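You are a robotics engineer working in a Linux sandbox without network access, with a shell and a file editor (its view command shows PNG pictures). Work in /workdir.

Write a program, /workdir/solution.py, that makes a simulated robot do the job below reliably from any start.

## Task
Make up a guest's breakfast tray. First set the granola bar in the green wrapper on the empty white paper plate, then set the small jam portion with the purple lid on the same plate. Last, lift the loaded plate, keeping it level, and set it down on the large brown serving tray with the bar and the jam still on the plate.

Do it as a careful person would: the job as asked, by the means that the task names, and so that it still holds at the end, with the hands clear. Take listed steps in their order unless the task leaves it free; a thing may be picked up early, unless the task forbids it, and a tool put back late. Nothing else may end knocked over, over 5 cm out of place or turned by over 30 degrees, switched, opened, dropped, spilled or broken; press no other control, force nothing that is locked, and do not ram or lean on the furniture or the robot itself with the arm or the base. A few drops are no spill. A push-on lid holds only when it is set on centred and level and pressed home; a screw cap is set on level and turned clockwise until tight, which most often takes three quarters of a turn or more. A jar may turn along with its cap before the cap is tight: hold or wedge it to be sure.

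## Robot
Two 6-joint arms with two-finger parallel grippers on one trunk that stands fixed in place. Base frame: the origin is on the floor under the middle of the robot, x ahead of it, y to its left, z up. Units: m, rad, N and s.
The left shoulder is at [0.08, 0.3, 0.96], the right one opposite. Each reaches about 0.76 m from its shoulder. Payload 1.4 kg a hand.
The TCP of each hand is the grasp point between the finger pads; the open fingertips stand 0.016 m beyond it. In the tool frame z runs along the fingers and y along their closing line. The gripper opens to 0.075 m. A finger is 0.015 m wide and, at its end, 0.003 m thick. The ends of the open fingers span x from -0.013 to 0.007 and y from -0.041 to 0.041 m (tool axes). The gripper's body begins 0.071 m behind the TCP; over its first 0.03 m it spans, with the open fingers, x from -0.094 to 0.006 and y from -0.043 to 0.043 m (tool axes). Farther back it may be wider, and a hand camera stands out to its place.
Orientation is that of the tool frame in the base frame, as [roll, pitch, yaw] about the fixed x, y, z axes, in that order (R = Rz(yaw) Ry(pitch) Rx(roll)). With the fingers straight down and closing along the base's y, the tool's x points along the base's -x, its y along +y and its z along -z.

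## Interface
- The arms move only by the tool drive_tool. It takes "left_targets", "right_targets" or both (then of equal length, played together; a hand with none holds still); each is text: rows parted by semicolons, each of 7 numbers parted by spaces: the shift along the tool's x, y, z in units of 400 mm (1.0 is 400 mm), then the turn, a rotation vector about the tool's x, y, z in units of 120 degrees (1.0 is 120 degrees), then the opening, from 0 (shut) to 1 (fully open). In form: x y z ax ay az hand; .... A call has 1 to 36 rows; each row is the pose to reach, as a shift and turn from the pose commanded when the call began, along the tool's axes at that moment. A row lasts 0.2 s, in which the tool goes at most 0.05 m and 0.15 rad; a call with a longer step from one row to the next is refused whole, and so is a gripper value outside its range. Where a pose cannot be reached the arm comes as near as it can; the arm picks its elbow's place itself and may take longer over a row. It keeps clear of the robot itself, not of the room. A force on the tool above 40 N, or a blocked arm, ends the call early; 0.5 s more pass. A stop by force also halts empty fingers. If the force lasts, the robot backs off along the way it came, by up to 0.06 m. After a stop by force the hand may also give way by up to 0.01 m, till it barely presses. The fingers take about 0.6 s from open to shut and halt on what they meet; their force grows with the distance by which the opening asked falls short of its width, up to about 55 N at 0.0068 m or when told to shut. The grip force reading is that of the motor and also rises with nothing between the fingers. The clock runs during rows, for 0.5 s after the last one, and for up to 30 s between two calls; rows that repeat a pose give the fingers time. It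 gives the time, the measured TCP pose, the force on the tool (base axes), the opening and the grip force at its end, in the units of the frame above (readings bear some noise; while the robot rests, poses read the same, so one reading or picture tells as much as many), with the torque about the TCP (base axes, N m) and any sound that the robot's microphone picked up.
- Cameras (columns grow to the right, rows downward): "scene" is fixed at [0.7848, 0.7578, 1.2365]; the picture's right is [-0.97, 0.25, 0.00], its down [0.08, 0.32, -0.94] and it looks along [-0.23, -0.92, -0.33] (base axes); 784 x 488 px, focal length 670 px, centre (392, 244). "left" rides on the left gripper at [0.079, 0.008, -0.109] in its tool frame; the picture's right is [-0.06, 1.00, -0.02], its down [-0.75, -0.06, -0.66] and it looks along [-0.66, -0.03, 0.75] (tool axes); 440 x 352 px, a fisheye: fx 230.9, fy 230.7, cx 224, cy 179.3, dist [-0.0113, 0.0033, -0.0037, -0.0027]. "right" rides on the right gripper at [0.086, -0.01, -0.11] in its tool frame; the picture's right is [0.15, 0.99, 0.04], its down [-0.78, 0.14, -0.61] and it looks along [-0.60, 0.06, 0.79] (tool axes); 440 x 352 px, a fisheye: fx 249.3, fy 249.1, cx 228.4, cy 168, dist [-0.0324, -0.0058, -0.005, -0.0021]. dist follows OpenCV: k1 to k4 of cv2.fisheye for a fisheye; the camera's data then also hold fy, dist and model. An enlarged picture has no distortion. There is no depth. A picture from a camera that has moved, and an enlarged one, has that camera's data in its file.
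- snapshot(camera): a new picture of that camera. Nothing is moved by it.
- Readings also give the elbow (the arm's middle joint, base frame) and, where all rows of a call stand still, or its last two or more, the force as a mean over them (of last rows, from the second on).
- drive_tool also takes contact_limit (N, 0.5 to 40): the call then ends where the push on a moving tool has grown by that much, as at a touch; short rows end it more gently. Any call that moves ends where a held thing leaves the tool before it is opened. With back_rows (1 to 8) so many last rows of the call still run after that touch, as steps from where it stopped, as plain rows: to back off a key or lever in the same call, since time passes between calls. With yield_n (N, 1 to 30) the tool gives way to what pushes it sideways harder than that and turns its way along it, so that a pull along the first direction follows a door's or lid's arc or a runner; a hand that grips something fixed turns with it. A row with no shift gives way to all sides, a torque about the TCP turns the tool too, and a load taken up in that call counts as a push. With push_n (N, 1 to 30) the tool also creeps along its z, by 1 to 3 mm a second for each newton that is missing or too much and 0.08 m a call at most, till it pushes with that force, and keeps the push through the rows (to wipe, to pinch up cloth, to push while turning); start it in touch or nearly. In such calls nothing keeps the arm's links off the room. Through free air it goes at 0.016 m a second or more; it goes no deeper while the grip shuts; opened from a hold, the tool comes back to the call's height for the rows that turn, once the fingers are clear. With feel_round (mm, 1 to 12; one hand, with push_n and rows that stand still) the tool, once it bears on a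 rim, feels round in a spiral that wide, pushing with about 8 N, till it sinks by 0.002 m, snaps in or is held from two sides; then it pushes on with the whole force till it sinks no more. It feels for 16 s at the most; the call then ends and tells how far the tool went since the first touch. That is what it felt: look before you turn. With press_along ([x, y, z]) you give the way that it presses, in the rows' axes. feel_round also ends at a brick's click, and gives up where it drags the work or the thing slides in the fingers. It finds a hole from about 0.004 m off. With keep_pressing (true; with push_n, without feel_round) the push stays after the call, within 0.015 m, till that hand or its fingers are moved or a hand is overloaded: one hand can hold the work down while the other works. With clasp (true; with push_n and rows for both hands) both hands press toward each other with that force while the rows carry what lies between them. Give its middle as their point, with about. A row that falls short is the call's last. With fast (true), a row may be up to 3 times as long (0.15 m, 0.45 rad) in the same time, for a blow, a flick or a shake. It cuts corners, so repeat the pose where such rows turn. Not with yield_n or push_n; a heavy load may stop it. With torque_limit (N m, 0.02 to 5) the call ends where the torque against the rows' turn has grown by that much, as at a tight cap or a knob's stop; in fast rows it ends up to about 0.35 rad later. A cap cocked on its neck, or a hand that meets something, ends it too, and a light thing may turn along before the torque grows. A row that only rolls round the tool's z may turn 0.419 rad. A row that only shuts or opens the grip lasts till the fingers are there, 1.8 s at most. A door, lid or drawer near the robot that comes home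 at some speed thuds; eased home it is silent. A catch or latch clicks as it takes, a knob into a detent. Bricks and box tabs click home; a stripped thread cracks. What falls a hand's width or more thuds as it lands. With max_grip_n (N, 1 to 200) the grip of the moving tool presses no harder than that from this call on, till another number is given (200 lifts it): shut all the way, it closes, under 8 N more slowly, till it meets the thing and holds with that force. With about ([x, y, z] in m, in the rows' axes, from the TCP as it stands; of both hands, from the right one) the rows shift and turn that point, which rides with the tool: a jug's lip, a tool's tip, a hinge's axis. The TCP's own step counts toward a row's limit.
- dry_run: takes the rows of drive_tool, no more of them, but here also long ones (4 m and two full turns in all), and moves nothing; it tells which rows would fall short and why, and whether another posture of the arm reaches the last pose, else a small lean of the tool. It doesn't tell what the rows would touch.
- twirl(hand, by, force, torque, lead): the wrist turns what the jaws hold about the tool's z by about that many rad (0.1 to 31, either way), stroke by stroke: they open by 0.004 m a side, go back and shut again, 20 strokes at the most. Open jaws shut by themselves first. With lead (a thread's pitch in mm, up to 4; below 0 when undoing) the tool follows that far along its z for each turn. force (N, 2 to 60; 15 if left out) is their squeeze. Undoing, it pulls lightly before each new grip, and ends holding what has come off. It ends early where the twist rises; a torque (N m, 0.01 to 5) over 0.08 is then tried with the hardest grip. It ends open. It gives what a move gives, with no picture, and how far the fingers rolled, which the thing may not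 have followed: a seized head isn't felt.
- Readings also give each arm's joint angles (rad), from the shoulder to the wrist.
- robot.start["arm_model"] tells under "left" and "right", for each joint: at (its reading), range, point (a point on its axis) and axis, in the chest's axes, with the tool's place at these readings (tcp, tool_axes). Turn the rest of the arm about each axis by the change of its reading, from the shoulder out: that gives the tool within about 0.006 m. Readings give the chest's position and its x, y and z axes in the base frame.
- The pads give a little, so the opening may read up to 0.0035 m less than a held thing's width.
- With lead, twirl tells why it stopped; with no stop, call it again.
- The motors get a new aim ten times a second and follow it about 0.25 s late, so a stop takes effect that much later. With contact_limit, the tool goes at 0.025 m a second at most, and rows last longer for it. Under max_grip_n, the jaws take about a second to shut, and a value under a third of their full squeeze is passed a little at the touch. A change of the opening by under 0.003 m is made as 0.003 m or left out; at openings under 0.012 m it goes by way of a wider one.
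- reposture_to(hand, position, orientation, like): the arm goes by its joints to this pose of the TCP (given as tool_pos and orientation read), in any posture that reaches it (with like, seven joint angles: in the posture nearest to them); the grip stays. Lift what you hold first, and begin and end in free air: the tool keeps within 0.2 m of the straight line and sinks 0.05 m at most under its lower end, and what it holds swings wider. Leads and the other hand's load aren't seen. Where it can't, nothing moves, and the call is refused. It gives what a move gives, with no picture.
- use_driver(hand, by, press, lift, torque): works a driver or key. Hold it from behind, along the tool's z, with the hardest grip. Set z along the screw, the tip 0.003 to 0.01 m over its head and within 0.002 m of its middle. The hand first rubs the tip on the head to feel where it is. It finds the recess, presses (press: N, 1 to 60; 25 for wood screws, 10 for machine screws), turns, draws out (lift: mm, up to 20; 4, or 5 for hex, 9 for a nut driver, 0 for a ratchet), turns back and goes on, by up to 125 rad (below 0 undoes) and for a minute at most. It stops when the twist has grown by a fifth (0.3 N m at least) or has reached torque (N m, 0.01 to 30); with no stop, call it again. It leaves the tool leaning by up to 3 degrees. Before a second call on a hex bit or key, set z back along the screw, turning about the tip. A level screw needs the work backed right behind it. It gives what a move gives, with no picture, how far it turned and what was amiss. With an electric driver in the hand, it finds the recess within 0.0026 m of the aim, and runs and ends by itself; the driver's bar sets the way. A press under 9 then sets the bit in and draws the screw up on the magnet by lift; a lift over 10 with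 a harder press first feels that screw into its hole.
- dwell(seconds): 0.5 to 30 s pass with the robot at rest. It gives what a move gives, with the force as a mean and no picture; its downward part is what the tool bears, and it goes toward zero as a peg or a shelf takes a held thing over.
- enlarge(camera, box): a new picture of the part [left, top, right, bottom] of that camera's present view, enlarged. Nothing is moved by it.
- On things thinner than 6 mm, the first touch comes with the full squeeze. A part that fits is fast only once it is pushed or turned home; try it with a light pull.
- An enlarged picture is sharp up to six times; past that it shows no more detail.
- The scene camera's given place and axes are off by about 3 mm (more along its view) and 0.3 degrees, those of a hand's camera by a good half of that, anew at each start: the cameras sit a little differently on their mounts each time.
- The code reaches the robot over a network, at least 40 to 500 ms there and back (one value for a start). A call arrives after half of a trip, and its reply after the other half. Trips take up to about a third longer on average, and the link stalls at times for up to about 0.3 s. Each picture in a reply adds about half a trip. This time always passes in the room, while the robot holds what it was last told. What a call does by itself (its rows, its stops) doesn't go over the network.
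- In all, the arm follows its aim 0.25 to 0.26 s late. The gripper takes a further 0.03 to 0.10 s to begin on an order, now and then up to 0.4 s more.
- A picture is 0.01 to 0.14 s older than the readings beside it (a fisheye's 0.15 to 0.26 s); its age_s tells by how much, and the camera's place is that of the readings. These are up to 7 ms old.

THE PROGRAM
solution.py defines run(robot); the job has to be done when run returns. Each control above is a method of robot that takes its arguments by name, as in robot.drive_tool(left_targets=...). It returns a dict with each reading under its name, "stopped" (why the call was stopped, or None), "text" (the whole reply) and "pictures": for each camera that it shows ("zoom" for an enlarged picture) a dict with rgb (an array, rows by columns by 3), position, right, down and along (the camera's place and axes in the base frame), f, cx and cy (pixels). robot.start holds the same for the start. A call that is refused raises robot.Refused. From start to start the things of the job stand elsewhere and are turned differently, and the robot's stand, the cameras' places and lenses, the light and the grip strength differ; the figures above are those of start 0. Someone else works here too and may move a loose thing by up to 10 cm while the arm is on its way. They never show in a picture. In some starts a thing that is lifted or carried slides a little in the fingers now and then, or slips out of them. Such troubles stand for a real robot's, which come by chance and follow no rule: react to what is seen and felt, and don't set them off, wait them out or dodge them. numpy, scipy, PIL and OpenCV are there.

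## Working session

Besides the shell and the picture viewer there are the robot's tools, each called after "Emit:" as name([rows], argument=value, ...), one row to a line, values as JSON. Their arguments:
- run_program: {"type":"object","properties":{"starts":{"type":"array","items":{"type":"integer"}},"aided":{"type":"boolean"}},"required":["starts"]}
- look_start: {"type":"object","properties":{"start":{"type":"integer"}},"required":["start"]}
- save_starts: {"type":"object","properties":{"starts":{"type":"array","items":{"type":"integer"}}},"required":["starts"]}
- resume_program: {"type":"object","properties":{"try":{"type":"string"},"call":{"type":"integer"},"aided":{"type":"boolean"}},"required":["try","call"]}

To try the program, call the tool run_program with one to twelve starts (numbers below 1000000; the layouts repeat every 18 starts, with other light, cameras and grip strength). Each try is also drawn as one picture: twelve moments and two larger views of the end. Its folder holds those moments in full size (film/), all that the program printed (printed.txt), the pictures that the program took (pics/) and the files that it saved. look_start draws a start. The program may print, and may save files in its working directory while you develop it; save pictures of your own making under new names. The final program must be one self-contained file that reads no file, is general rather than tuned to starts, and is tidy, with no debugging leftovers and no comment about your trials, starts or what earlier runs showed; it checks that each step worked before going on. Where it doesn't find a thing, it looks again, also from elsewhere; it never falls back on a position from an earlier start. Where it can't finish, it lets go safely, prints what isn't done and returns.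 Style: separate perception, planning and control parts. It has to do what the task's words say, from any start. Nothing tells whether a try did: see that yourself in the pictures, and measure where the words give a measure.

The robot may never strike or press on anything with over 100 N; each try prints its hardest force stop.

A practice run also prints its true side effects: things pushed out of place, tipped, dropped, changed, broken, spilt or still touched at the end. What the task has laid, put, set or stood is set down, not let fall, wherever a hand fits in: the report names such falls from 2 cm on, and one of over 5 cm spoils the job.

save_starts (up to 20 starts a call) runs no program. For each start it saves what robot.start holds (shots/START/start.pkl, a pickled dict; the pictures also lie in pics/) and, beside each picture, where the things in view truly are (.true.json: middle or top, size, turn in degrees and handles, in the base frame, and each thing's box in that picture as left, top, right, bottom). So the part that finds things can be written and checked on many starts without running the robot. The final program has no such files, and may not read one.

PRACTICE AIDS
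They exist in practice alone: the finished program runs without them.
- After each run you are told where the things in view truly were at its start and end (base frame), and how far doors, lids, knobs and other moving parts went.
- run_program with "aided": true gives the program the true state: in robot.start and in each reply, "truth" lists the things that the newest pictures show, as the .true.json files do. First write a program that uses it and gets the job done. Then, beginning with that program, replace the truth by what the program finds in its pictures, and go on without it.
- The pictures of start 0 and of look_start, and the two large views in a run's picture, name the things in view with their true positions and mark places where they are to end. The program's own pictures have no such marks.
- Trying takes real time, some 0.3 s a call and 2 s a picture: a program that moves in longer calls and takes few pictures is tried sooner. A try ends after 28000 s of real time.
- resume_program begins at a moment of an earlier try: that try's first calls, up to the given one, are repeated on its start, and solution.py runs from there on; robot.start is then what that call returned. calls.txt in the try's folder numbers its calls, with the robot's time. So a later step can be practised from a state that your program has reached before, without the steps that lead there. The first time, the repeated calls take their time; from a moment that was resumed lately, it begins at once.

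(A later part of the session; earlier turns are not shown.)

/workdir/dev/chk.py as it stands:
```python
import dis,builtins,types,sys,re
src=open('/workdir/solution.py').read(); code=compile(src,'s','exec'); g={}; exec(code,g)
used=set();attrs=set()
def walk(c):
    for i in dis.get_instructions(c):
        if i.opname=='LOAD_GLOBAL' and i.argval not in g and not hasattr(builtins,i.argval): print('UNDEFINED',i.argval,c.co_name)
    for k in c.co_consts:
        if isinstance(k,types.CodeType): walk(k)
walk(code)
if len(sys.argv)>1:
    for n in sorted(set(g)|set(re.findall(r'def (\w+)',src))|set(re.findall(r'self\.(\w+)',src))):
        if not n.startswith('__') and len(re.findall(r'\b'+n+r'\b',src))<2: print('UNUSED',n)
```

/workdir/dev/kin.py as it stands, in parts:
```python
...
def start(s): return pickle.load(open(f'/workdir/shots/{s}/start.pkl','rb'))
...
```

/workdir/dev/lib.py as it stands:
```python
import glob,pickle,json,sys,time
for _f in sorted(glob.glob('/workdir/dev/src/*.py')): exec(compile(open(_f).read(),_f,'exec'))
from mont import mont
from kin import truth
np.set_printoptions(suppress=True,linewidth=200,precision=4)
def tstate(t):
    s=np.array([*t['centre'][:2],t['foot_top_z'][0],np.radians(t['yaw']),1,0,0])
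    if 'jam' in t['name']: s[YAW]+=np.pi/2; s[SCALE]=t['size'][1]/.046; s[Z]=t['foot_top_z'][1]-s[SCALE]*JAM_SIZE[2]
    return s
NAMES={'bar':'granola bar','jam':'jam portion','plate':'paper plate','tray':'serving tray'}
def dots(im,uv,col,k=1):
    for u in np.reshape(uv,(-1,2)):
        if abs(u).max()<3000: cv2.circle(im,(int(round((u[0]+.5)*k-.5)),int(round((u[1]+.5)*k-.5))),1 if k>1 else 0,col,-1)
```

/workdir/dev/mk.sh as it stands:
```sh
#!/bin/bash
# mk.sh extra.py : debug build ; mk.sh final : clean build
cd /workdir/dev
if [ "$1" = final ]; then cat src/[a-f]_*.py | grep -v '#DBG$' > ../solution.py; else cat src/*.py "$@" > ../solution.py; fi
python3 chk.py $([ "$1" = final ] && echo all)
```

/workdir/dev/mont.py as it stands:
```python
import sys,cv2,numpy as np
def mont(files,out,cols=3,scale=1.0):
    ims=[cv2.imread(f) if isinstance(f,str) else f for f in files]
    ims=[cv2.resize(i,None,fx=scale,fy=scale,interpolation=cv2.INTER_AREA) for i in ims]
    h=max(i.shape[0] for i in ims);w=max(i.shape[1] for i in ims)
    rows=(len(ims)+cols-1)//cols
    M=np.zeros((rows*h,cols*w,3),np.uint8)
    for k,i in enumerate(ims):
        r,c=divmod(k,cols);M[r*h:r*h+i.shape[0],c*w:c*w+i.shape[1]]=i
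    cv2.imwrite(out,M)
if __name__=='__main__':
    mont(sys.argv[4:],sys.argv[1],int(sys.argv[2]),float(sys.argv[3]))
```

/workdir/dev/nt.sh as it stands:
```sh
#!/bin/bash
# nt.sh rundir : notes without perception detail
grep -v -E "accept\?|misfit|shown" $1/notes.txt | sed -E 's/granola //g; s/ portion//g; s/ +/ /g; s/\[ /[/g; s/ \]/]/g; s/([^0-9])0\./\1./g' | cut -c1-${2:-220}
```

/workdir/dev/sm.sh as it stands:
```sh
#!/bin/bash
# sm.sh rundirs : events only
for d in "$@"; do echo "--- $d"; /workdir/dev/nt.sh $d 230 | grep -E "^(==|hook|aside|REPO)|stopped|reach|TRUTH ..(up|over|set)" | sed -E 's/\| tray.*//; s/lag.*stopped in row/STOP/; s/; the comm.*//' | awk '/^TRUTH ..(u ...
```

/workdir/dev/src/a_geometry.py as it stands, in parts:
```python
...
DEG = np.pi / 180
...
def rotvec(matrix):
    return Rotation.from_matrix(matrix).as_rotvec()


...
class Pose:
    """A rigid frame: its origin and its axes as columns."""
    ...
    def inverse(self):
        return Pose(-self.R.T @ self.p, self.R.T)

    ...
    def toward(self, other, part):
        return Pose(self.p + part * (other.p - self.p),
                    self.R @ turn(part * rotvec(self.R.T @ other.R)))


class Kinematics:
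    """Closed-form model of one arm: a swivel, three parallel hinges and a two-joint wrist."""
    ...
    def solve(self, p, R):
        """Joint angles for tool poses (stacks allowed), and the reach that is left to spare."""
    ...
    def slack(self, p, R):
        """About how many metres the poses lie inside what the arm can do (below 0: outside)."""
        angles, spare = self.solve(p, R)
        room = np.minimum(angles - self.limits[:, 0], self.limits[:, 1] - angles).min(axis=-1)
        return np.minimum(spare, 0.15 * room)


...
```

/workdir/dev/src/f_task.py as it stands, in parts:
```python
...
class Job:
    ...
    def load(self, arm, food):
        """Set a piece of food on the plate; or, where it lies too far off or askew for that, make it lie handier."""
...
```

View /workdir/dev/m1.png

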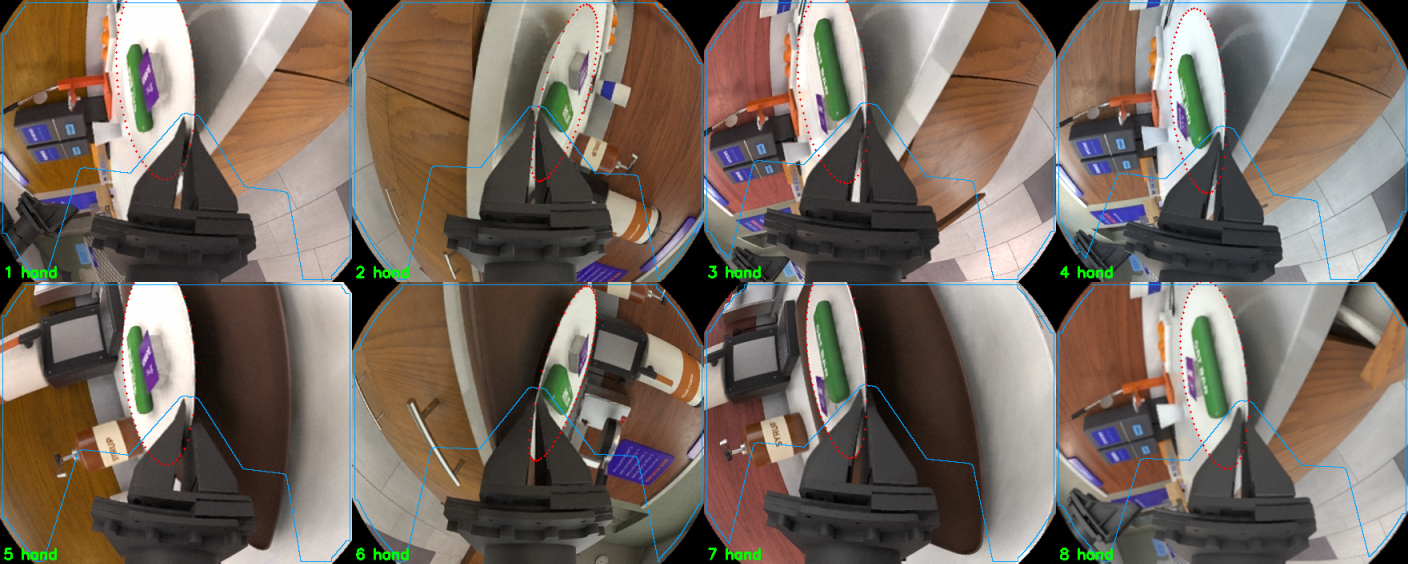

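Emit:
run_program(starts=[27,28,29,30,31,32,33,34,35,19,20,23], aided=true)

```text
start 27: the program ran to its end; ended at 222 s after 186 calls; force stops 0; side effects: none; picture: runs/016_start27/film.png
truly, at the start (base frame, m): granola bar middle [0.678, 0.293, 0.866], turned -61.0 degrees; paper plate middle [0.548, 0.037, 0.866], turned 9.0 degrees; jam portion middle [0.554, 0.334, 0.865], turned 75.0 degrees; serving tray middle [0.616, -0.345, 0.867], turned -66.0 degrees; upper cutlery drawer middle [0.644, -0.497, 0.648], slid to 0.0 (shut 0.0, open 0.42)
truly, at the end (base frame, m): granola bar middle [0.593, -0.347, 0.879], turned -77.0 degrees; paper plate middle [0.615, -0.336, 0.874], turned -34.0 degrees; jam portion middle [0.653, -0.317, 0.878], turned -27.0 degrees; serving tray middle [0.617, -0.345, 0.867], turned -67.0 degrees; plastic cup middle [0.775, 0.467, 0.902], turned 31.0 degrees; upper cutlery drawer middle [0.644, -0.497, 0.648], slid to 0.0 (shut 0.0, open 0.42)
truly, parts that move: upper cutlery drawer slides from 0 (shut) to 420 (open) mm: 0 at the start, 0 to 0 on the way, 0 at the end; crockery cupboard door turns from 0 (shut) to 100 (open) degrees: 0 at the start, 0 to 0 on the way, 0 at the end
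Done: the plate stands on the tray with the granola bar and the jam on it.

start 28: the program ran to its end; ended at 341 s after 230 calls; force stops 0; side effects: none; picture: runs/016_start28/film.png
truly, at the start (base frame, m): granola bar middle [0.523, 0.32, 0.869], turned 95.0 degrees; paper plate middle [0.532, 0.009, 0.87], turned 1.0 degrees; jam portion middle [0.524, 0.189, 0.868], turned -114.0 degrees; serving tray middle [0.692, -0.327, 0.87], turned 78.0 degrees; upper cutlery drawer middle [0.671, -0.501, 0.652], slid to 0.0 (shut 0.0, open 0.42)
truly, at the end (base frame, m): granola bar middle [0.705, -0.378, 0.889], turned 76.0 degrees; paper plate middle [0.7, -0.329, 0.878], turned -65.0 degrees; jam portion middle [0.671, -0.338, 0.882], turned -171.0 degrees; serving tray middle [0.692, -0.327, 0.87], turned 78.0 degrees; plastic cup middle [0.762, 0.443, 0.906], turned 40.0 degrees
truly, parts that move: upper cutlery drawer slides from 0 (shut) to 420 (open) mm: 0 at the start, 0 to 0 on the way, 0 at the end; crockery cupboard door turns from 0 (shut) to 100 (open) degrees: 0 at the start, 0 to 0 on the way, 0 at the end; waffle batter tap turns from 0 (shut) to 50 (open) degrees: -0 at the start, -0 to -0 on the way, -0 at the end; syrup pump slides from 0 (shut) to 28 (open) mm: -0 at the start, -0 to -0 on the way, -0 at the end
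Done: the plate stands on the tray with the granola bar and the jam on it.

start 29: the program ran to its end; ended at 180 s after 138 calls; force stops 0; side effects: none; picture: runs/016_start29/film.png
truly, at the start (base frame, m): granola bar middle [0.653, 0.269, 0.883], turned 35.0 degrees; paper plate middle [0.597, -0.031, 0.883], turned 172.0 degrees; jam portion middle [0.581, 0.127, 0.881], turned -84.0 degrees; serving tray middle [0.699, -0.378, 0.884], turned -79.0 degrees; crockery cupboard door middle [0.562, 0.192, 0.49], turned to 0.0 degrees (shut 0.0, open 100.0); upper cutlery drawer middle [0.698, -0.538, 0.665], slid to 0.0 (shut 0.0, open 0.42)
truly, at the end (base frame, m): granola bar middle [0.737, -0.366, 0.896], turned -61.0 degrees; paper plate middle [0.714, -0.386, 0.891], turned 127.0 degrees; jam portion middle [0.672, -0.379, 0.895], turned -136.0 degrees; serving tray middle [0.698, -0.378, 0.884], turned -79.0 degrees; plastic cup middle [0.892, 0.356, 0.92], turned 71.0 degrees
truly, parts that move: crockery cupboard door turns from 0 (shut) to 100 (open) degrees: 0 at the start, 0 to 0 on the way, 0 at the end; upper cutlery drawer slides from 0 (shut) to 420 (open) mm: 0 at the start, 0 to 0 on the way, 0 at the end
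Done: the plate stands on the tray with the granola bar and the jam on it.

start 30: the program ran to its end; ended at 133 s after 110 calls; force stops 0; side effects: none; picture: runs/016_start30/film.png
truly, at the start (base frame, m): granola bar middle [0.62, 0.213, 0.88], turned 31.0 degrees; paper plate middle [0.54, -0.074, 0.881], turned -19.0 degrees; jam portion middle [0.598, 0.079, 0.879], turned -147.0 degrees; serving tray middle [0.578, -0.497, 0.881], turned -92.0 degrees; upper cutlery drawer middle [0.601, -0.593, 0.662], slid to 0.0 (shut 0.0, open 0.42); crockery cupboard door middle [0.523, 0.146, 0.488], turned to 0.0 degrees (shut 0.0, open 100.0)
truly, at the end (base frame, m): granola bar middle [0.611, -0.491, 0.894], turned -93.0 degrees; paper plate middle [0.583, -0.494, 0.889], turned -81.0 degrees; jam portion middle [0.552, -0.49, 0.892], turned -174.0 degrees; serving tray middle [0.578, -0.497, 0.881], turned -92.0 degrees; plastic cup middle [0.859, 0.333, 0.915], turned 71.0 degrees; upper cutlery drawer middle [0.601, -0.593, 0.662], slid to 0.0 (shut 0.0, open 0.42)
truly, parts that move: upper cutlery drawer slides from 0 (shut) to 420 (open) mm: 0 at the start, 0 to 0 on the way, 0 at the end; crockery cupboard door turns from 0 (shut) to 100 (open) degrees: 0 at the start, 0 to 0 on the way, 0 at the end
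Done: the plate stands on the tray with the granola bar and the jam on it.

start 31: the program ran to its end; ended at 137 s after 117 calls; force stops 0; side effects: none; picture: runs/016_start31/film.png
truly, at the start (base frame, m): granola bar middle [0.68, 0.302, 0.882], turned 128.0 degrees; paper plate middle [0.584, 0.091, 0.882], turned 10.0 degrees; jam portion middle [0.558, 0.26, 0.881], turned -14.0 degrees; serving tray middle [0.701, -0.235, 0.883], turned 94.0 degrees; crockery cupboard door middle [0.445, 0.267, 0.49], turned to 16.9 degrees (shut 0.0, open 100.0); upper cutlery drawer middle [0.75, -0.424, 0.664], slid to 0.0 (shut 0.0, open 0.42)
truly, at the end (base frame, m): granola bar middle [0.725, -0.219, 0.895], turned 103.0 degrees; paper plate middle [0.703, -0.224, 0.89], turned -39.0 degrees; jam portion middle [0.665, -0.229, 0.894], turned -150.0 degrees; serving tray middle [0.7, -0.233, 0.883], turned 94.0 degrees; plastic cup middle [0.83, 0.461, 0.918], turned 56.0 degrees
truly, parts that move: crockery cupboard door turns from 0 (shut) to 100 (open) degrees: 16.9 at the start, 16.9 to 16.9 on the way, 16.9 at the end; upper cutlery drawer slides from 0 (shut) to 420 (open) mm: 0 at the start, 0 to 0 on the way, 0 at the end
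Done: the plate stands on the tray with the granola bar and the jam on it.

start 32: the program ran to its end; ended at 152 s after 110 calls; force stops 0; side effects: none; picture: runs/016_start32/film.png
truly, at the start (base frame, m): granola bar middle [0.6, 0.286, 0.876], turned -178.0 degrees; paper plate middle [0.583, -0.004, 0.876], turned -106.0 degrees; jam portion middle [0.568, 0.206, 0.874], turned -121.0 degrees; serving tray middle [0.725, -0.353, 0.877], turned -104.0 degrees; upper cutlery drawer middle [0.671, -0.489, 0.658], slid to 0.0 (shut 0.0, open 0.42); crockery cupboard door middle [0.545, 0.243, 0.483], turned to 0.0 degrees (shut 0.0, open 100.0)
truly, at the end (base frame, m): granola bar middle [0.697, -0.351, 0.889], turned 125.0 degrees; paper plate middle [0.722, -0.345, 0.884], turned -125.0 degrees; jam portion middle [0.737, -0.309, 0.888], turned -154.0 degrees; serving tray middle [0.725, -0.353, 0.877], turned -104.0 degrees; plastic cup middle [0.833, 0.486, 0.915], turned 37.0 degrees
truly, parts that move: upper cutlery drawer slides from 0 (shut) to 420 (open) mm: 0 at the start, 0 to 0 on the way, 0 at the end; crockery cupboard door turns from 0 (shut) to 100 (open) degrees: 0 at the start, 0 to 0 on the way, 0 at the end
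Done: the plate stands on the tray with the granola bar and the jam on it.

start 33: the program ran to its end; ended at 144 s after 118 calls; force stops 0; side effects: none; picture: runs/016_start33/film.png
truly, at the start (base frame, m): granola bar middle [0.624, 0.203, 0.878], turned -142.0 degrees; paper plate middle [0.621, 0.02, 0.878], turned 12.0 degrees; jam portion middle [0.724, 0.186, 0.876], turned 83.0 degrees; serving tray middle [0.729, -0.314, 0.879], turned -81.0 degrees; upper cutlery drawer middle [0.666, -0.495, 0.66], slid to 0.0498 (shut 0.0, open 0.42); plastic fork tray middle [0.755, -0.357, 0.636], turned -93.0 degrees
truly, at the end (base frame, m): granola bar middle [0.685, -0.329, 0.891], turned 104.0 degrees; paper plate middle [0.713, -0.318, 0.886], turned -38.0 degrees; jam portion middle [0.737, -0.305, 0.89], turned -2.0 degrees; serving tray middle [0.728, -0.314, 0.879], turned -81.0 degrees
truly, parts that move: upper cutlery drawer slides from 0 (shut) to 420 (open) mm: 49.8 at the start, 49.8 to 49.8 on the way, 49.8 at the end; crockery cupboard door turns from 0 (shut) to 100 (open) degrees: 0 at the start, 0 to 0 on the way, 0 at the end
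Done: the plate stands on the tray with the granola bar and the jam on it.

start 34: the program ran to its end; ended at 168 s after 119 calls; force stops 0; side effects: none; picture: runs/016_start34/film.png
truly, at the start (base frame, m): granola bar middle [0.591, 0.404, 0.881], turned 103.0 degrees; paper plate middle [0.598, 0.04, 0.881], turned -6.0 degrees; jam portion middle [0.688, 0.201, 0.88], turned 95.0 degrees; serving tray middle [0.738, -0.285, 0.882], turned 96.0 degrees
truly, at the end (base frame, m): granola bar middle [0.725, -0.282, 0.894], turned 108.0 degrees; paper plate middle [0.742, -0.285, 0.889], turned -57.0 degrees; jam portion middle [0.782, -0.268, 0.893], turned -5.0 degrees; serving tray middle [0.738, -0.285, 0.882], turned 96.0 degrees; plastic cup middle [0.817, 0.425, 0.92], turned 66.0 degrees
truly, parts that move: upper cutlery drawer slides from 0 (shut) to 420 (open) mm: 0 at the start, 0 to 0 on the way, 0 at the end
Done: the plate stands on the tray with the granola bar and the jam on it.

start 35: the program ran to its end; ended at 154 s after 116 calls; force stops 0; side effects: none; picture: runs/016_start35/film.png
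truly, at the start (base frame, m): granola bar middle [0.581, 0.39, 0.865], turned -42.0 degrees; paper plate middle [0.633, 0.096, 0.865], turned -1.0 degrees; jam portion middle [0.574, 0.288, 0.864], turned 25.0 degrees; serving tray middle [0.755, -0.33, 0.866], turned 178.0 degrees
truly, at the end (base frame, m): granola bar middle [0.739, -0.341, 0.878], turned -47.0 degrees; paper plate middle [0.76, -0.324, 0.873], turned -23.0 degrees; jam portion middle [0.775, -0.296, 0.877], turned 35.0 degrees; serving tray middle [0.755, -0.33, 0.866], turned 178.0 degrees
truly, parts that move: crockery cupboard door turns from 0 (shut) to 100 (open) degrees: 13.5 at the start, 13.5 to 13.5 on the way, 13.5 at the end; upper cutlery drawer slides from 0 (shut) to 420 (open) mm: 0 at the start, 0 to 0 on the way, 0 at the end
Done: the plate stands on the tray with the granola bar and the jam on it.

start 19: the program ran to its end; ended at 147 s after 114 calls; force stops 0; side effects: none; picture: runs/016_start19/film.png
truly, at the start (base frame, m): granola bar middle [0.531, 0.408, 0.871], turned -58.0 degrees; paper plate middle [0.603, 0.091, 0.872], turned 1.0 degrees; jam portion middle [0.61, 0.313, 0.87], turned 151.0 degrees; serving tray middle [0.745, -0.249, 0.872], turned -97.0 degrees
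truly, at the end (base frame, m): granola bar middle [0.724, -0.269, 0.885], turned -41.0 degrees; paper plate middle [0.741, -0.246, 0.88], turned -11.0 degrees; jam portion middle [0.764, -0.226, 0.884], turned 33.0 degrees; serving tray middle [0.745, -0.249, 0.872], turned -97.0 degrees
truly, parts that move: crockery cupboard door turns from 0 (shut) to 100 (open) degrees: 0 at the start, 0 to 0 on the way, 0 at the end; upper cutlery drawer slides from 0 (shut) to 420 (open) mm: 0 at the start, 0 to 0 on the way, 0 at the end
Done: the plate stands on the tray with the granola bar and the jam on it.

start 20: the program ran to its end; ended at 154 s after 112 calls; force stops 0; side effects: none; picture: runs/016_start20/film.png
truly, at the start (base frame, m): granola bar middle [0.642, 0.194, 0.868], turned 125.0 degrees; paper plate middle [0.635, -0.051, 0.869], turned 11.0 degrees; jam portion middle [0.672, 0.099, 0.867], turned -32.0 degrees; serving tray middle [0.739, -0.441, 0.869], turned -92.0 degrees
truly, at the end (base frame, m): granola bar middle [0.716, -0.433, 0.882], turned 84.0 degrees; paper plate middle [0.74, -0.44, 0.877], turned -43.0 degrees; jam portion middle [0.78, -0.415, 0.881], turned -113.0 degrees; serving tray middle [0.739, -0.441, 0.869], turned -92.0 degrees
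truly, parts that move: crockery cupboard door turns from 0 (shut) to 100 (open) degrees: 0 at the start, 0 to 0 on the way, 0 at the end; upper cutlery drawer slides from 0 (shut) to 420 (open) mm: 0 at the start, 0 to 0 on the way, 0 at the end
Done: the plate stands on the tray with the granola bar and the jam on it.

start 23: the program ran to its end; ended at 450 s after 243 calls; force stops 0; side effects: none; picture: runs/016_start23/film.png
truly, at the start (base frame, m): granola bar middle [0.661, 0.325, 0.866], turned 39.0 degrees; paper plate middle [0.596, -0.014, 0.866], turned -13.0 degrees; jam portion middle [0.75, 0.144, 0.865], turned 117.0 degrees; serving tray middle [0.635, -0.419, 0.867], turned 12.0 degrees
truly, at the end (base frame, m): granola bar middle [0.564, -0.016, 0.874], turned -27.0 degrees; paper plate middle [0.593, -0.014, 0.866], turned -15.0 degrees; jam portion middle [0.603, 0.028, 0.871], turned 28.0 degrees; serving tray middle [0.635, -0.419, 0.867], turned 12.0 degrees; plastic cup middle [0.882, 0.336, 0.902], turned 52.0 degrees
truly, parts that move: crockery cupboard door turns from 0 (shut) to 100 (open) degrees: 16.6 at the start, 16.6 to 16.6 on the way, 16.6 at the end
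Stopped: the plate does not get onto the tray.
Not done: the plate on the tray.
```

```bash
cd /workdir; dev/sm.sh runs/016_start{23,27,28,29} | cut -c1-330; for s in 19 20 30 31 32 33 34 35; do dev/sm.sh runs/016_start$s | grep -o -E "(up|over) plat.{20,32}t[0-9]+" | sed -E 's/ plat.* t/ /' | tr '\n' ' '; done; echo; awk '/== plate/{n++} n==1' runs/016_start23/notes.txt | cut -c1-220 | head -40
```

```text
--- runs/016_start23
== bar left; == put bar; TRUTH 03set | bar [.562, -.017, .874] y-27 t4 | plat [.593, -.014, .866] y-15 t0 | port [.75, .144, .865] y117 t0 
== jam left; hook 12.85 63 .009 .009985
hook 11.94 59 .009 .01188
aside 4.972 [-.08 .02 -.] 0
== jam left; == put jam; TRUTH 08set | bar [.564, -.016, .874] y-27 t5 | plat [.593, -.014, .866] y-15 t0 | port [.602, .028, .871] y28 t0 
== plate right; == plate right; == plate right; == plate right; == plate right; == plate right; == plate right; == plate right; == plate right; == plate right; == plate right; == plate right; == plate right; 
--- runs/016_start27
== bar left; l t 27.3 true [.6675 .3072 .9041] STOP 5 (left hand): the held thing left the tool
== bar left; l t 50.1 true [.6722 .309 .9101] STOP 5 (left hand): the held thing left the tool
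== bar left; == put bar; TRUTH 05set | bar [.54, .015, .871] y-34 t1 | plat [.548, .037, .866] y9 t0 | port [.554, .334, .865] y75 t0 
== jam left; == jam left; l t 128.7 true [.5455 .3415 .9061] STOP 6 (left hand): the held thing left the tool
== jam left; == put jam; TRUTH 09set | bar [.54, .015, .871] y-34 t0 | plat [.548, .037, .866] y9 t0 | port [.563, .078, .874] y17 t0 
== plate right; == put plate; 12up plat [.544, .033, .892] y8 t2 ; 13over plat [.605, -.337, .891] y-34 t2 ; 
--- runs/016_start28
== bar left; l t 34 true [.5241 .3254 .9315] STOP 5 (left hand): the held thing left the tool
== bar left; == put bar; TRUTH 04set | bar [.545, .034, .875] y157 t0 | plat [.532, .009, .87] y1 t0 | port [.524, .189, .868] y-114 t0 
== jam left; == put jam; TRUTH 07set | bar [.545, .034, .875] y157 t0 | plat [.532, .009, .87] y1 t0 | port [.52, -.023, .874] y-106 t0 
== plate right; == put plate; 10up plat [.526, .005, .892] y2 t2 ; 11over plat [.701, -.323, .894] y-65 t1 ; == bar right; hook 9.541 47 .009 .01192
== bar right; hook 9.712 47 .009 .009518
== bar right; hook 9.727 47 .009 .009413
== bar right; hook 9.724 47 .009 .009429
== bar right; hook 9.734 47 .009 .009359
== bar right; hook 9.728 47 .009 .009406
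== bar right; hook 9.762 47 .009 .009178
== bar right; hook 9.752 47 .009 .009241
== bar right; hook 9.664 47 .009 .009896
hook 10.2 51 .012 .01229
aside 183.4 [-.03 .02 -.] 0

--- runs/016_start29
== bar left; == put bar; l t 37.1 true [.6079 .1491 .9265] STOP 10 (left hand): the held thing left the tool
== bar left; == put bar; TRUTH 05set | bar [.602, -.008, .889] y-23 t1 | plat [.597, -.031, .883] y172 t0 | port [.581, .127, .881] y-84 t0 
== jam left; == put jam; TRUTH 08set | bar [.602, -.008, .888] y-23 t0 | plat [.598, -.031, .883] y172 t0 | port [.561, -.059, .888] y-98 t1 
== plate right; == put plate; 11up plat [.591, -.035, .905] y172 t4 ; 12over plat [.708, -.38, .906] y129 t0 ; 
up 1 over 1 up 2 over 0 up 1 over 2 up 2 over 1 up 4 over 2 up 1 over 2 up 5 over 2 up 3 over 2 
== plate right
tray shown 1 traced 0.8712 merit 0.5212 [ 0.6381 -0.4202]
tray accept? -2.318e-07 alone 1.577
LOOK 14 scene err [-0.2972 -0.2234 -1.5863] +- [0.1998 0.1831 3.0611] | tray [ 0.638 -0.42   0.851 12.567  1.001  0.     0.   ]
rim 0.2342 yaw/roll [ 12.2344 -90.    ] [0.1175 0.2385 0.0253]
r t 149.6 true [ 0.4422 -0.0584  0.9585] lag [ 0.8 -0.2  2.7] F [-0.8 -1.7  0.7] elb 2.157 2.17 w 0.0256 0
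plate shown 0.7667 traced 0.223 merit -0.04532 [ 0.6029 -0.023 ]
plate shown 0.7667 traced 0.2248 merit -0.1236 [ 0.6028 -0.0229]
plate shown 1 traced 0.3403 merit -0.2897 [0.9423 0.2305]
LOOK 15 right err [ 0.7889 -3.3628 -0.0265] +- [1.0532 1.1559 6.1593]
r t 155.4 true [ 0.4305 -0.104   1.0327] lag [-0.6 -0.5  1.6] F [-7.8 -2.4 -5.6] elb 1.319 1.32 w 0.0256 0.1
plate shown 0.95 traced 0.3387 merit 0.006158 [ 0.6011 -0.0283]
plate shown 0.95 traced 0.3274 merit -0.08509 [ 0.6009 -0.0286]
plate shown 0.95 traced 0.3282 merit -0.2843 [ 0.6008 -0.0285]
plate accept? -1.293e-07 alone 1.601
granola bar [ 0.5755 -0.0254  0.8635] misfit 2.003 off 0.5185 [70.   31.25]
granola bar [ 0.5755 -0.0254  0.8635] misfit 0.7381 off 0.5141 [70.   31.25]
granola bar accept? 0.04333 alone 0.7381
jam portion [0.6284 0.0234 0.8623] misfit 3.551 off 1.366 [33.  14.5]
jam portion [0.6284 0.0234 0.8623] misfit 0.309 off 0.247 [33.  14.5]
jam portion accept? 0.2126 alone 0.309
LOOK 16 right err [ 2.0464 -3.1015 -1.4344] +- [0.6734 1.0525 3.5252] | plate [ 0.601 -0.028  0.851  0.     1.     0.     0.   ] | granola bar [  0.578  -0.026   0.857 152.156   0.994  -0.306   1.245] | jam portion [  0.
r t 159.9 true [ 0.4675 -0.3896  1.0317] lag [-2.3  2.3  0.6] F [1.  0.7 0.8] elb 1.344 1.33 w 0.0256 0
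plate shown 0.5 traced 0.2033 merit -0.01673 [ 0.6078 -0.0155]
plate shown 0.5 traced 0.196 merit -0.104 [ 0.6142 -0.0085]
plate shown 1 traced 0.2656 merit -0.3644 [ 0.7494 -0.6385]
tray shown 0.7333 traced 0.6846 merit 0.428 [ 0.6364 -0.4241]
tray accept? -9.479e-08 alone 1.304
LOOK 17 right err [ 0.8682 -3.4129  2.2853] +- [0.5373 0.3792 2.7531] | tray [ 0.636 -0.424  0.851  9.973  0.997  0.     0.   ]
```

```bash
cd /workdir; d=runs/016_start23; python3 dev/mont.py dev/m1.png 3 1.2 $d/look1[5-7].jpg; d=runs/016_start28; awk '/== plate/{n++} n==1' $d/notes.txt | grep -v -E "accept\?|misfit" | sed -E 's/granola //g; s/ portion//g; s/ +/ /g; s/\[ /[/g; s/ \]/]/g; s/([^0-9])0\./\1./g' | cut -c1-250 | sed -n 22,62p;  python3 dev/mont.py dev/m2.png 3 0.6 $d/close_1[1-5]*.jpg
```

```text
r t 152 true [.438 -.024 .8921] lag [-3.5 1.6 2.5] F [-.6 .9 1.7] elb 2.297 2.29 w .0014 52
TRUTH 09shut | bar [.543, .036, .877] y158 t1 | plat [.532, .011, .872] y2 t1 | port [.52, -.021, .875] y-104 t1 | tray [.692, -.327, .87] y78 t0
== put plate
r t 154.1 true [.4321 -.0285 .9056] lag [-5.9 -4.5 -16.5] F [-.6 -.1 -3.4] elb 2.286 2.27 w .0014 52.1
r t 155.3 true [.4321 -.0279 .9177] lag [-5.9 -3.9 -16.4] F [1.6 1.8 -5.9] elb 2.272 2.26 w .0014 52.7
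TRUTH 10up | bar [.537, .03, .896] y157 t2 | plat [.526, .005, .892] y2 t2 | port [.514, -.027, .897] y-104 t2 | tray [.692, -.327, .87] y78 t0
held shown .5167 traced .2757
LOOK 16 hand err [. . .] +- [.2 .2 1.] | plate [.432 -.028 .908 .747 1. 4.537 -5.466]
held [.0002 -.0325 .0969] [-.0129 -.8894 -.4569]
tray shown 1 traced .8564 merit .5064 [.6928 -.3435]
LOOK 17 scene err [-.5926 .1463 -.0423] +- [.1424 .2077 2.5606] | tray [.693 -.343 .877 78.123 1.005 . .]
tray moved [.0001 .0007 . .0005 .0003 . .]
landing 1.987 [.008 -.008 .0177 .0325 .0135] -50
r t 162.7 true [.6298 -.2511 .9194] lag [-2.3 5.4 -8.] F [-8.3 -4.4 -.5] elb .803 .78 w .0014 51.6
held shown .5167 traced .3822
LOOK 18 hand err [. . .] +- [.2 .2 1.] | plate [.631 -.25 .907 3.34 1. -.359 -1.899]
held [.0002 -.0325 .0969] [-.0129 -.8894 -.4569]
tray shown 1 traced .8312 merit .4812 [.6928 -.3437]
LOOK 19 scene err [-.6207 .1759 -.1311] +- [.1303 .197 2.3066] | tray [.693 -.344 .877 78.104 1.004 . .]
tray moved [.0001 .0004 . .0002 -.0003 . .]
landing 1.987 [.008 -.008 .0177 .0325 .0135] -50
TRUTH 11over | bar [.736, -.384, .905] y70 t6 | plat [.701, -.323, .894] y-65 t1 | port [.676, -.333, .898] y-169 t1 | tray [.692, -.327, .87] y78 t0
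r t 166.1 true [.6309 -.251 .9111] lag [-1.2 5.5 -2.3] F [-.1 1.4 1.7] elb .819 .82 w .0014 51.7
r t 167.2 true [.6309 -.2542 .9016] lag [-1.9 5. 1.2] F [2.1 1.7 2.] elb .866 .85 w .0014 51.8
r t 168.2 true [.6316 -.2553 .9009] lag [-1.8 5.1 4.5] F [6.5 5. 2.2] elb .874 .86 w .0014 52
r t 169.1 true [.6318 -.2556 .9003] lag [-1.6 4.8 7.9] F [-1.5 1.1 3.] elb .874 .87 w .0014 52.3
touched [-.3472 .8851 2.8503]
r t 170 true [.6318 -.2556 .9008] lag [-1.6 4.8 3.4] F [-3.6 -1. 1.9] elb .874 .86 w .0014 52.3
r t 170.9 true [.6314 -.2558 .9008] lag [-2. 4.6 -.3] F [-7.8 -3.2 1.3] elb .871 .85 w .0014 51.6
TRUTH 12landed | bar [.736, -.389, .892] y69 t8 | plat [.702, -.328, .879] y-66 t1 | port [.676, -.338, .883] y-169 t1 | tray [.692, -.327, .87] y78 t0
r t 173.5 true [.6319 -.2555 .9043] lag [-1.5 4.9 3.2] F [.5 -.2 .3] elb .871 .85 w .0196 0
r t 176 true [.6305 -.2606 .9051] lag [-2.4 1.4 -2.4] F [11.5 5.4 2.6] elb .571 .53 w .0192 0
r t 177.9 true [.6091 -.2356 .9099] lag [-1.6 -1.9 -15.3] F [5.9 3. -.6] elb .613 .59 w .0196 .1
TRUTH 13out | bar [.735, -.389, .89] y69 t7 | plat [.702, -.328, .878] y-66 t0 | port [.676, -.338, .882] y-169 t0 | tray [.692, -.327, .87] y78 t0
r t 179.8 true [.5924 -.2411 .9759] lag [-.6 -.4 -16.] F [5.9 2.8 .2] elb .565 .53 w .0196 0
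r t 183.2 true [.4807 -.3136 1.0485] lag [.9 1.8 -8.2] F [-.9 .6 -1.2] elb 1.363 1.37 w .0266 0
plate shown .8167 traced .6837 merit .3979 [.6975 -.337]
tray shown .85 traced .7487 merit .4512 [.6868 -.3325]
LOOK 20 right err [.4085 1.1844 19.14] +- [.467 .3922 2.2931] | plate [.699 -.335 .886 . 1.002 -.018 -.091] | tray [.684 -.332 .877 77.42 .988 . .] | jam [.677 -.345 .89 98.595 1.011 -.849 .186]
r t 186.1 true [.453 -.1635 1.0528] lag [-3.7 -1.6 -3.8] F [-5.3 -2.7 -1.8] elb 1.408 1.41 w .0266 .2
plate shown 1 traced .8441 merit .4941 [.6962 -.3278]
```

View /workdir/dev/m1.png

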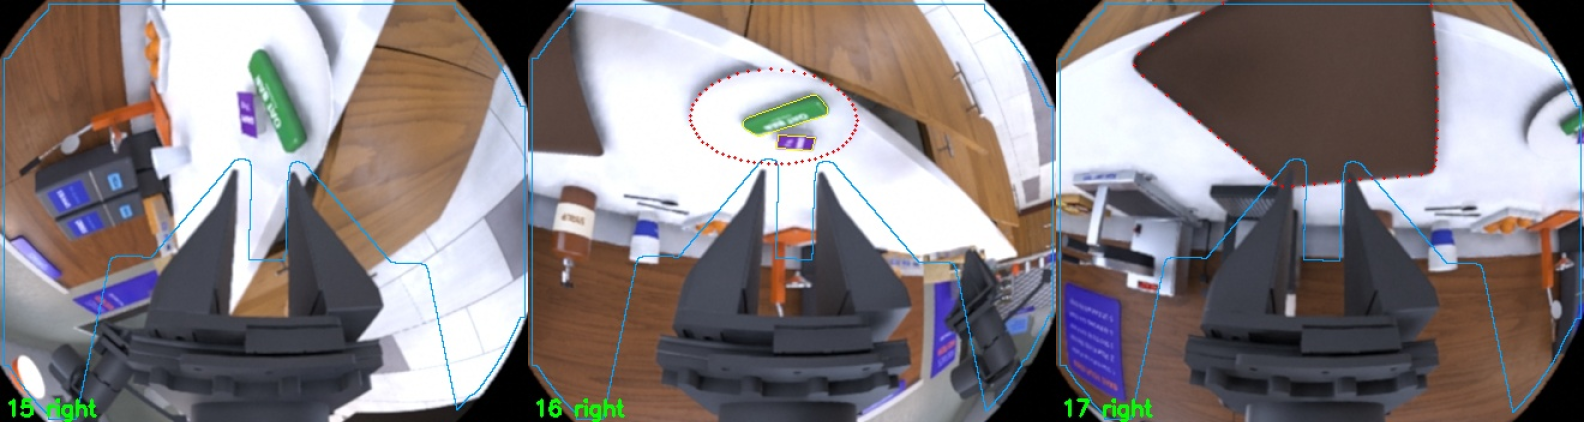

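View /workdir/dev/m2.png

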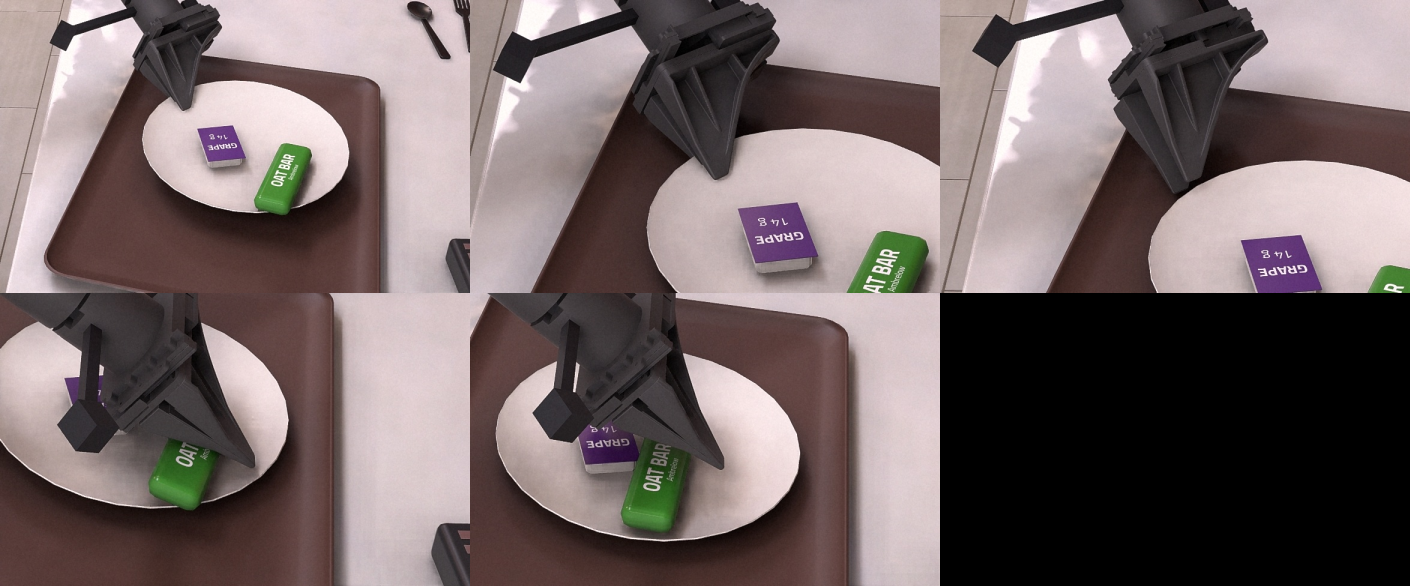

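```bash
cd /workdir; cat > dev/rel.py <<'EOF'
import re,sys,numpy as np
for d in sys.argv[1:]:
    T={}
    for l in open(d+'/notes.txt'):
        m=re.match(r'TRUTH \d\d(in|shut|up|over|landed|out) ',l)
        if m:
            o={a:(np.array(eval(b)),float(c),float(t)) for a,b,c,t in re.findall(r'\| (\w+) (\[.*?\]) y(-?\d+) t(\d+)',l)}
            if all(k in o for k in('bar','plat','port')):
                y=np.radians(o['plat'][1]);R=np.array([[np.cos(y),np.sin(y)],[-np.sin(y),np.cos(y)]])
                T[m[1]]=np.array([R@(o[k][0]-o['plat'][0])[:2] for k in('bar','port')]),o['plat'][2]
    k=list(T)
    print(d[5:],*[f"{b}:{(np.linalg.norm(T[b][0]-T[a][0],axis=1)*1e3).round().astype(int)}t{T[b][1]:.0f}" for a,b in zip(k,k[1:])],'| r',(np.linalg.norm(T[k[-1]][0],axis=1)*1e3).round() if k else '')
EOF
python3 dev/rel.py runs/014* runs/016*; grep -n -E "^ *(11[0-9]|12[0-9]) " runs/016_start28/calls.txt | cut -c1-150 | head -30; head -3 runs/016_start28/calls.txt | cut -c1-200; ls runs/016_start28/film
```

```text
014_start0 shut:[4 5]t2 up:[1 0]t1 over:[1 1]t6 landed:[0 0]t3 out:[1 1]t0 | r [30. 26.]
014_start3 shut:[2 5]t3 up:[1 1]t3 over:[1 2]t5 landed:[0 4]t1 out:[1 1]t0 | r [30. 28.]
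014_start4 shut:[6 9]t2 up:[1 1]t3 over:[2 1]t3 landed:[1 1]t5 out:[0 0]t0 | r [19. 34.]
014_start6 shut:[2 2]t3 up:[1 1]t4 over:[1 1]t4 landed:[0 1]t2 out:[1 0]t0 | r [24. 35.]
014_start7 shut:[5 2]t3 up:[0 1]t4 over:[1 1]t9 landed:[1 1]t1 out:[0 0]t0 | r [21. 50.]
014_start8 shut:[3 7]t2 up:[1 1]t1 over:[0 1]t4 landed:[0 1]t3 out:[1 0]t0 | r [26. 34.]
016_start19 shut:[1 3]t2 up:[0 0]t1 over:[0 0]t1 landed:[0 1]t2 out:[0 1]t0 | r [29. 30.]
016_start20 shut:[1 1]t1 up:[1 0]t2 over:[1 1]t0 landed:[0 1]t2 out:[0 0]t0 | r [25. 47.]
016_start23 | r 
016_start27 shut:[1 1]t2 up:[0 0]t2 over:[1 1]t2 landed:[1 0]t1 out:[0 0]t0 | r [25. 42.]
016_start28 shut:[2 1]t1 up:[0 0]t2 over:[61 13]t1 landed:[1 1]t1 out:[1 0]t0 | r [69. 28.]
016_start29 shut:[8 4]t2 up:[1 1]t4 over:[0 1]t0 landed:[1 1]t2 out:[1 1]t0 | r [30. 43.]
016_start30 shut:[1 1]t1 up:[1 0]t1 over:[1 0]t2 landed:[0 1]t0 out:[1 0]t0 | r [28. 31.]
016_start31 shut:[2 1]t1 up:[0 1]t2 over:[0 1]t1 landed:[1 1]t1 out:[2 1]t0 | r [23. 38.]
016_start32 shut:[0 1]t3 up:[0 0]t4 over:[1 1]t2 landed:[0 0]t2 out:[0 1]t0 | r [26. 39.]
016_start33 shut:[0 1]t1 up:[0 1]t1 over:[0 1]t2 landed:[1 0]t1 out:[0 1]t0 | r [30. 27.]
016_start34 shut:[11 15]t4 up:[0 1]t5 over:[1 1]t2 landed:[1 1]t3 out:[1 0]t0 | r [17. 43.]
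016_start35 shut:[2 3]t2 up:[1 1]t3 over:[1 2]t2 landed:[0 1]t2 out:[0 1]t0 | r [27. 32.]
110:110 152.3 s enlarge
111:111 154.1 s drive_tool
112:112 155.3 s drive_tool
113:113 155.5 s enlarge
114:114 155.8 s snapshot
115:115 156.5 s snapshot
116:116 162.7 s drive_tool
117:117 162.9 s snapshot
118:118 163.6 s snapshot
119:119 164.8 s enlarge
120:120 166.1 s drive_tool
121:121 167.2 s drive_tool
122:122 168.2 s drive_tool
123:123 169.1 s drive_tool
124:124 170.0 s drive_tool
125:125 170.9 s drive_tool
126:126 171.2 s enlarge
127:127 173.5 s drive_tool
128:128 176.0 s drive_tool
129:129 177.9 s drive_tool
1 0.1 s snapshot
2 5.1 s drive_tool
3 7.2 s drive_tool
00_0s.png
01_19s.png
02_38s.png
03_62s.png
04_86s.png
05_103s.png
06_130s.png
07_149s.png
08_183s.png
09_230s.png
10_277s.png
11_341s.png
```

```bash
cd /workdir/dev; cat > x4.py <<'EOF'


def run(robot):
    st=robot.start
    def show(tag):
        r=robot.snapshot(camera='scene')
        print(tag,r['t'],*[f"| {t['name'].split()[1][:4]} {t['centre']} y{t['yaw']:.0f} t{t['tilt']}" for t in r.get("truth") or [] if t["name"] in ("granola bar", "paper plate", "jam portion")])
    show('begin')
    print(st['right_tool_pos'],st['right_orientation'],st['right_joint angles'])
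EOF
./mk.sh x4.py
```

```text
(no output)
```

Emit:
resume_program(try="016_start28", call=116, aided=true)

```text
start 28: the program crashed; ended at 163 s after 1 calls; force stops 0; side effects: bench plate is still touched; picture: runs/017_start28/film.png
truly, at the start (base frame, m): granola bar middle [0.523, 0.32, 0.869], turned 95.0 degrees; paper plate middle [0.532, 0.009, 0.87], turned 1.0 degrees; jam portion middle [0.524, 0.189, 0.868], turned -114.0 degrees; serving tray middle [0.692, -0.327, 0.87], turned 78.0 degrees; upper cutlery drawer middle [0.671, -0.501, 0.652], slid to 0.0 (shut 0.0, open 0.42)
truly, at the end (base frame, m): granola bar middle [0.736, -0.384, 0.905], turned 70.0 degrees; paper plate middle [0.701, -0.323, 0.894], turned -65.0 degrees; jam portion middle [0.676, -0.333, 0.898], turned -169.0 degrees; serving tray middle [0.692, -0.327, 0.87], turned 78.0 degrees; plastic cup middle [0.762, 0.443, 0.906], turned 40.0 degrees; upper cutlery drawer middle [0.671, -0.501, 0.652], slid to 0.0 (shut 0.0, open 0.42); plastic spoon middle [0.982, -0.009, 0.864], turned 92.0 degrees
truly, parts that move: upper cutlery drawer slides from 0 (shut) to 420 (open) mm: 0 at the start, 0 to 0 on the way, 0 at the end; crockery cupboard door turns from 0 (shut) to 100 (open) degrees: 0 at the start, 0 to 0 on the way, 0 at the end
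Traceback (most recent call last):
  File "solution.py", line 1471, in run
    show('begin')
    ~~~~^^^^^^^^^
  File "solution.py", line 1470, in show
    print(tag,r['t'],*[f"| {t['name'].split()[1][:4]} {t['centre']} y{t['yaw']:.0f} t{t['tilt']}" for t in r.get("truth") or [] if t["name"] in ("granola bar", "paper plate", "jam portion")])
              ~^^^^^
KeyError: 't'
```

```bash
cd /workdir/dev; python3 - <<'EOF'
from lib import *
a=pickle.load(open('../runs/016_start28/look16.pkl','rb'))['held'];b=pickle.load(open('../runs/016_start28/look18.pkl','rb'))['held']
A,B=Pose(*a[:2]),Pose(*b[:2]);st=pickle.load(open('../shots/28/start.pkl','rb'));k=Kinematics(st,'right')
for s in np.linspace(0,1,9): q=A.toward(B,s);print(k.solve(q.p,q.R)[0],k.slack(q.p,q.R).round(3))
print(k.limits.T)
S=A.inverse()@B
open('x4.py','w').write(f'''

def run(robot):
    def show(tag):
        r=robot.snapshot(camera='scene')
        print(tag,*[f"| {{t['name'].split()[1][:4]}} {{t['centre']}} y{{t['yaw']:.0f}} t{{t['tilt']}}" for t in r.get("truth") or [] if t["name"] in ("granola bar", "paper plate", "jam portion")])
    show('begin')
    S=Pose(np.array({S.p.tolist()}),np.array({S.R.tolist()}));I=Pose(np.zeros(3),np.eye(3))
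    for i in range(6):
        a=I.toward(S,i/6);rows=[]
        for u in (.25,.75,1):
            s=a.inverse()@I.toward(S,(i+u)/6);rows.append(" ".join(f"{{n:.6f}}" for n in [*s.p/.4,*rotvec(s.R)/(120*DEG),0]))
        r=robot.drive_tool(right_targets="; ".join(rows));show((r['t'],r['right_gripper_width'],r['right_finger_force'],r['stopped']))
''')
EOF
./mk.sh x4.py
```

```text
[ 0.8841  0.3484  2.2724 -0.4796  2.059  -1.2672] 0.117
[ 0.8203  0.3856  2.2065 -0.4251  2.1333 -1.2104] 0.127
[ 0.7541  0.4335  2.1205 -0.3558  2.204  -1.1501] 0.135
[ 0.6865  0.4927  2.0123 -0.2688  2.2718 -1.0843] 0.125
[ 0.6185  0.5645  1.8785 -0.1604  2.3369 -1.0112] 0.115
[ 0.5509  0.6515  1.713  -0.0251  2.3993 -0.9281] 0.106
[ 0.4844  0.7589  1.505   0.1455  2.4584 -0.8322] 0.097
[ 0.4192  0.8991  1.2294  0.3675  2.5133 -0.72  ] 0.062
[ 0.3558  1.1167  0.7954  0.69    2.5623 -0.5882] 0.02
[[-2.5831 -1.5359  0.0349 -1.5359  0.0349 -2.0595]
 [ 3.0194  2.0595  3.0543  1.5359  3.1067  2.0595]]
```

Emit:
resume_program(try="016_start28", call=115, aided=true)

```text
start 28: the program ran to its end; ended at 167 s after 13 calls; force stops 0; side effects: bar tipped; bench plate is still touched; picture: runs/018_start28/film.png
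truly, at the start (base frame, m): granola bar middle [0.523, 0.32, 0.869], turned 95.0 degrees; paper plate middle [0.532, 0.009, 0.87], turned 1.0 degrees; jam portion middle [0.524, 0.189, 0.868], turned -114.0 degrees; serving tray middle [0.692, -0.327, 0.87], turned 78.0 degrees; upper cutlery drawer middle [0.671, -0.501, 0.652], slid to 0.0 (shut 0.0, open 0.42)
truly, at the end (base frame, m): granola bar middle [0.82, -0.103, 0.869], turned -11.0 degrees; paper plate middle [0.701, -0.322, 0.903], turned -69.0 degrees; jam portion middle [0.683, -0.346, 0.906], turned -170.0 degrees; serving tray middle [0.692, -0.327, 0.87], turned 78.0 degrees; plastic cup middle [0.762, 0.443, 0.906], turned 40.0 degrees; upper cutlery drawer middle [0.671, -0.501, 0.652], slid to 0.0 (shut 0.0, open 0.42); plastic spoon middle [0.982, -0.009, 0.864], turned 92.0 degrees
truly, parts that move: upper cutlery drawer slides from 0 (shut) to 420 (open) mm: 0 at the start, 0 to 0 on the way, 0 at the end; crockery cupboard door turns from 0 (shut) to 100 (open) degrees: 0 at the start, 0 to 0 on the way, 0 at the end
begin | bar [0.537, 0.03, 0.896] y157 t2 | plat [0.526, 0.005, 0.892] y2 t2 | port [0.514, -0.027, 0.897] y-104 t2
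(158.3, 0.0066, 1.6, None) | bar [0.595, -0.026, 0.957] y95 t91 | plat [0.563, -0.045, 0.903] y-10 t1 | port [0.56, -0.07, 0.923] y-116 t43
(159.9, 0.0018, 52.4, None) | bar [0.741, -0.116, 0.92] y-13 t102 | plat [0.598, -0.102, 0.902] y-22 t1 | port [0.602, -0.131, 0.907] y-122 t1
(161.6, 0.0014, 51.8, None) | bar [0.82, -0.103, 0.869] y-11 t180 | plat [0.63, -0.158, 0.905] y-33 t1 | port [0.628, -0.187, 0.909] y-134 t1
(163.3, 0.0014, 52.4, None) | bar [0.82, -0.103, 0.869] y-11 t180 | plat [0.656, -0.213, 0.905] y-45 t1 | port [0.648, -0.242, 0.909] y-146 t1
(165.0, 0.0014, 52.4, None) | bar [0.82, -0.103, 0.869] y-11 t180 | plat [0.681, -0.267, 0.905] y-57 t2 | port [0.667, -0.294, 0.909] y-158 t2
(166.7, 0.0014, 52.4, None) | bar [0.82, -0.103, 0.869] y-11 t180 | plat [0.701, -0.322, 0.903] y-69 t3 | port [0.683, -0.346, 0.906] y-170 t3
```

```bash
cd /workdir/dev; cp x4.py x4_base.py; sed -i 's/right_targets="; ".join(rows))/right_targets="; ".join(rows),max_grip_n=7.5)/' x4.py; ./mk.sh x4.py
```

```text
(no output)
```

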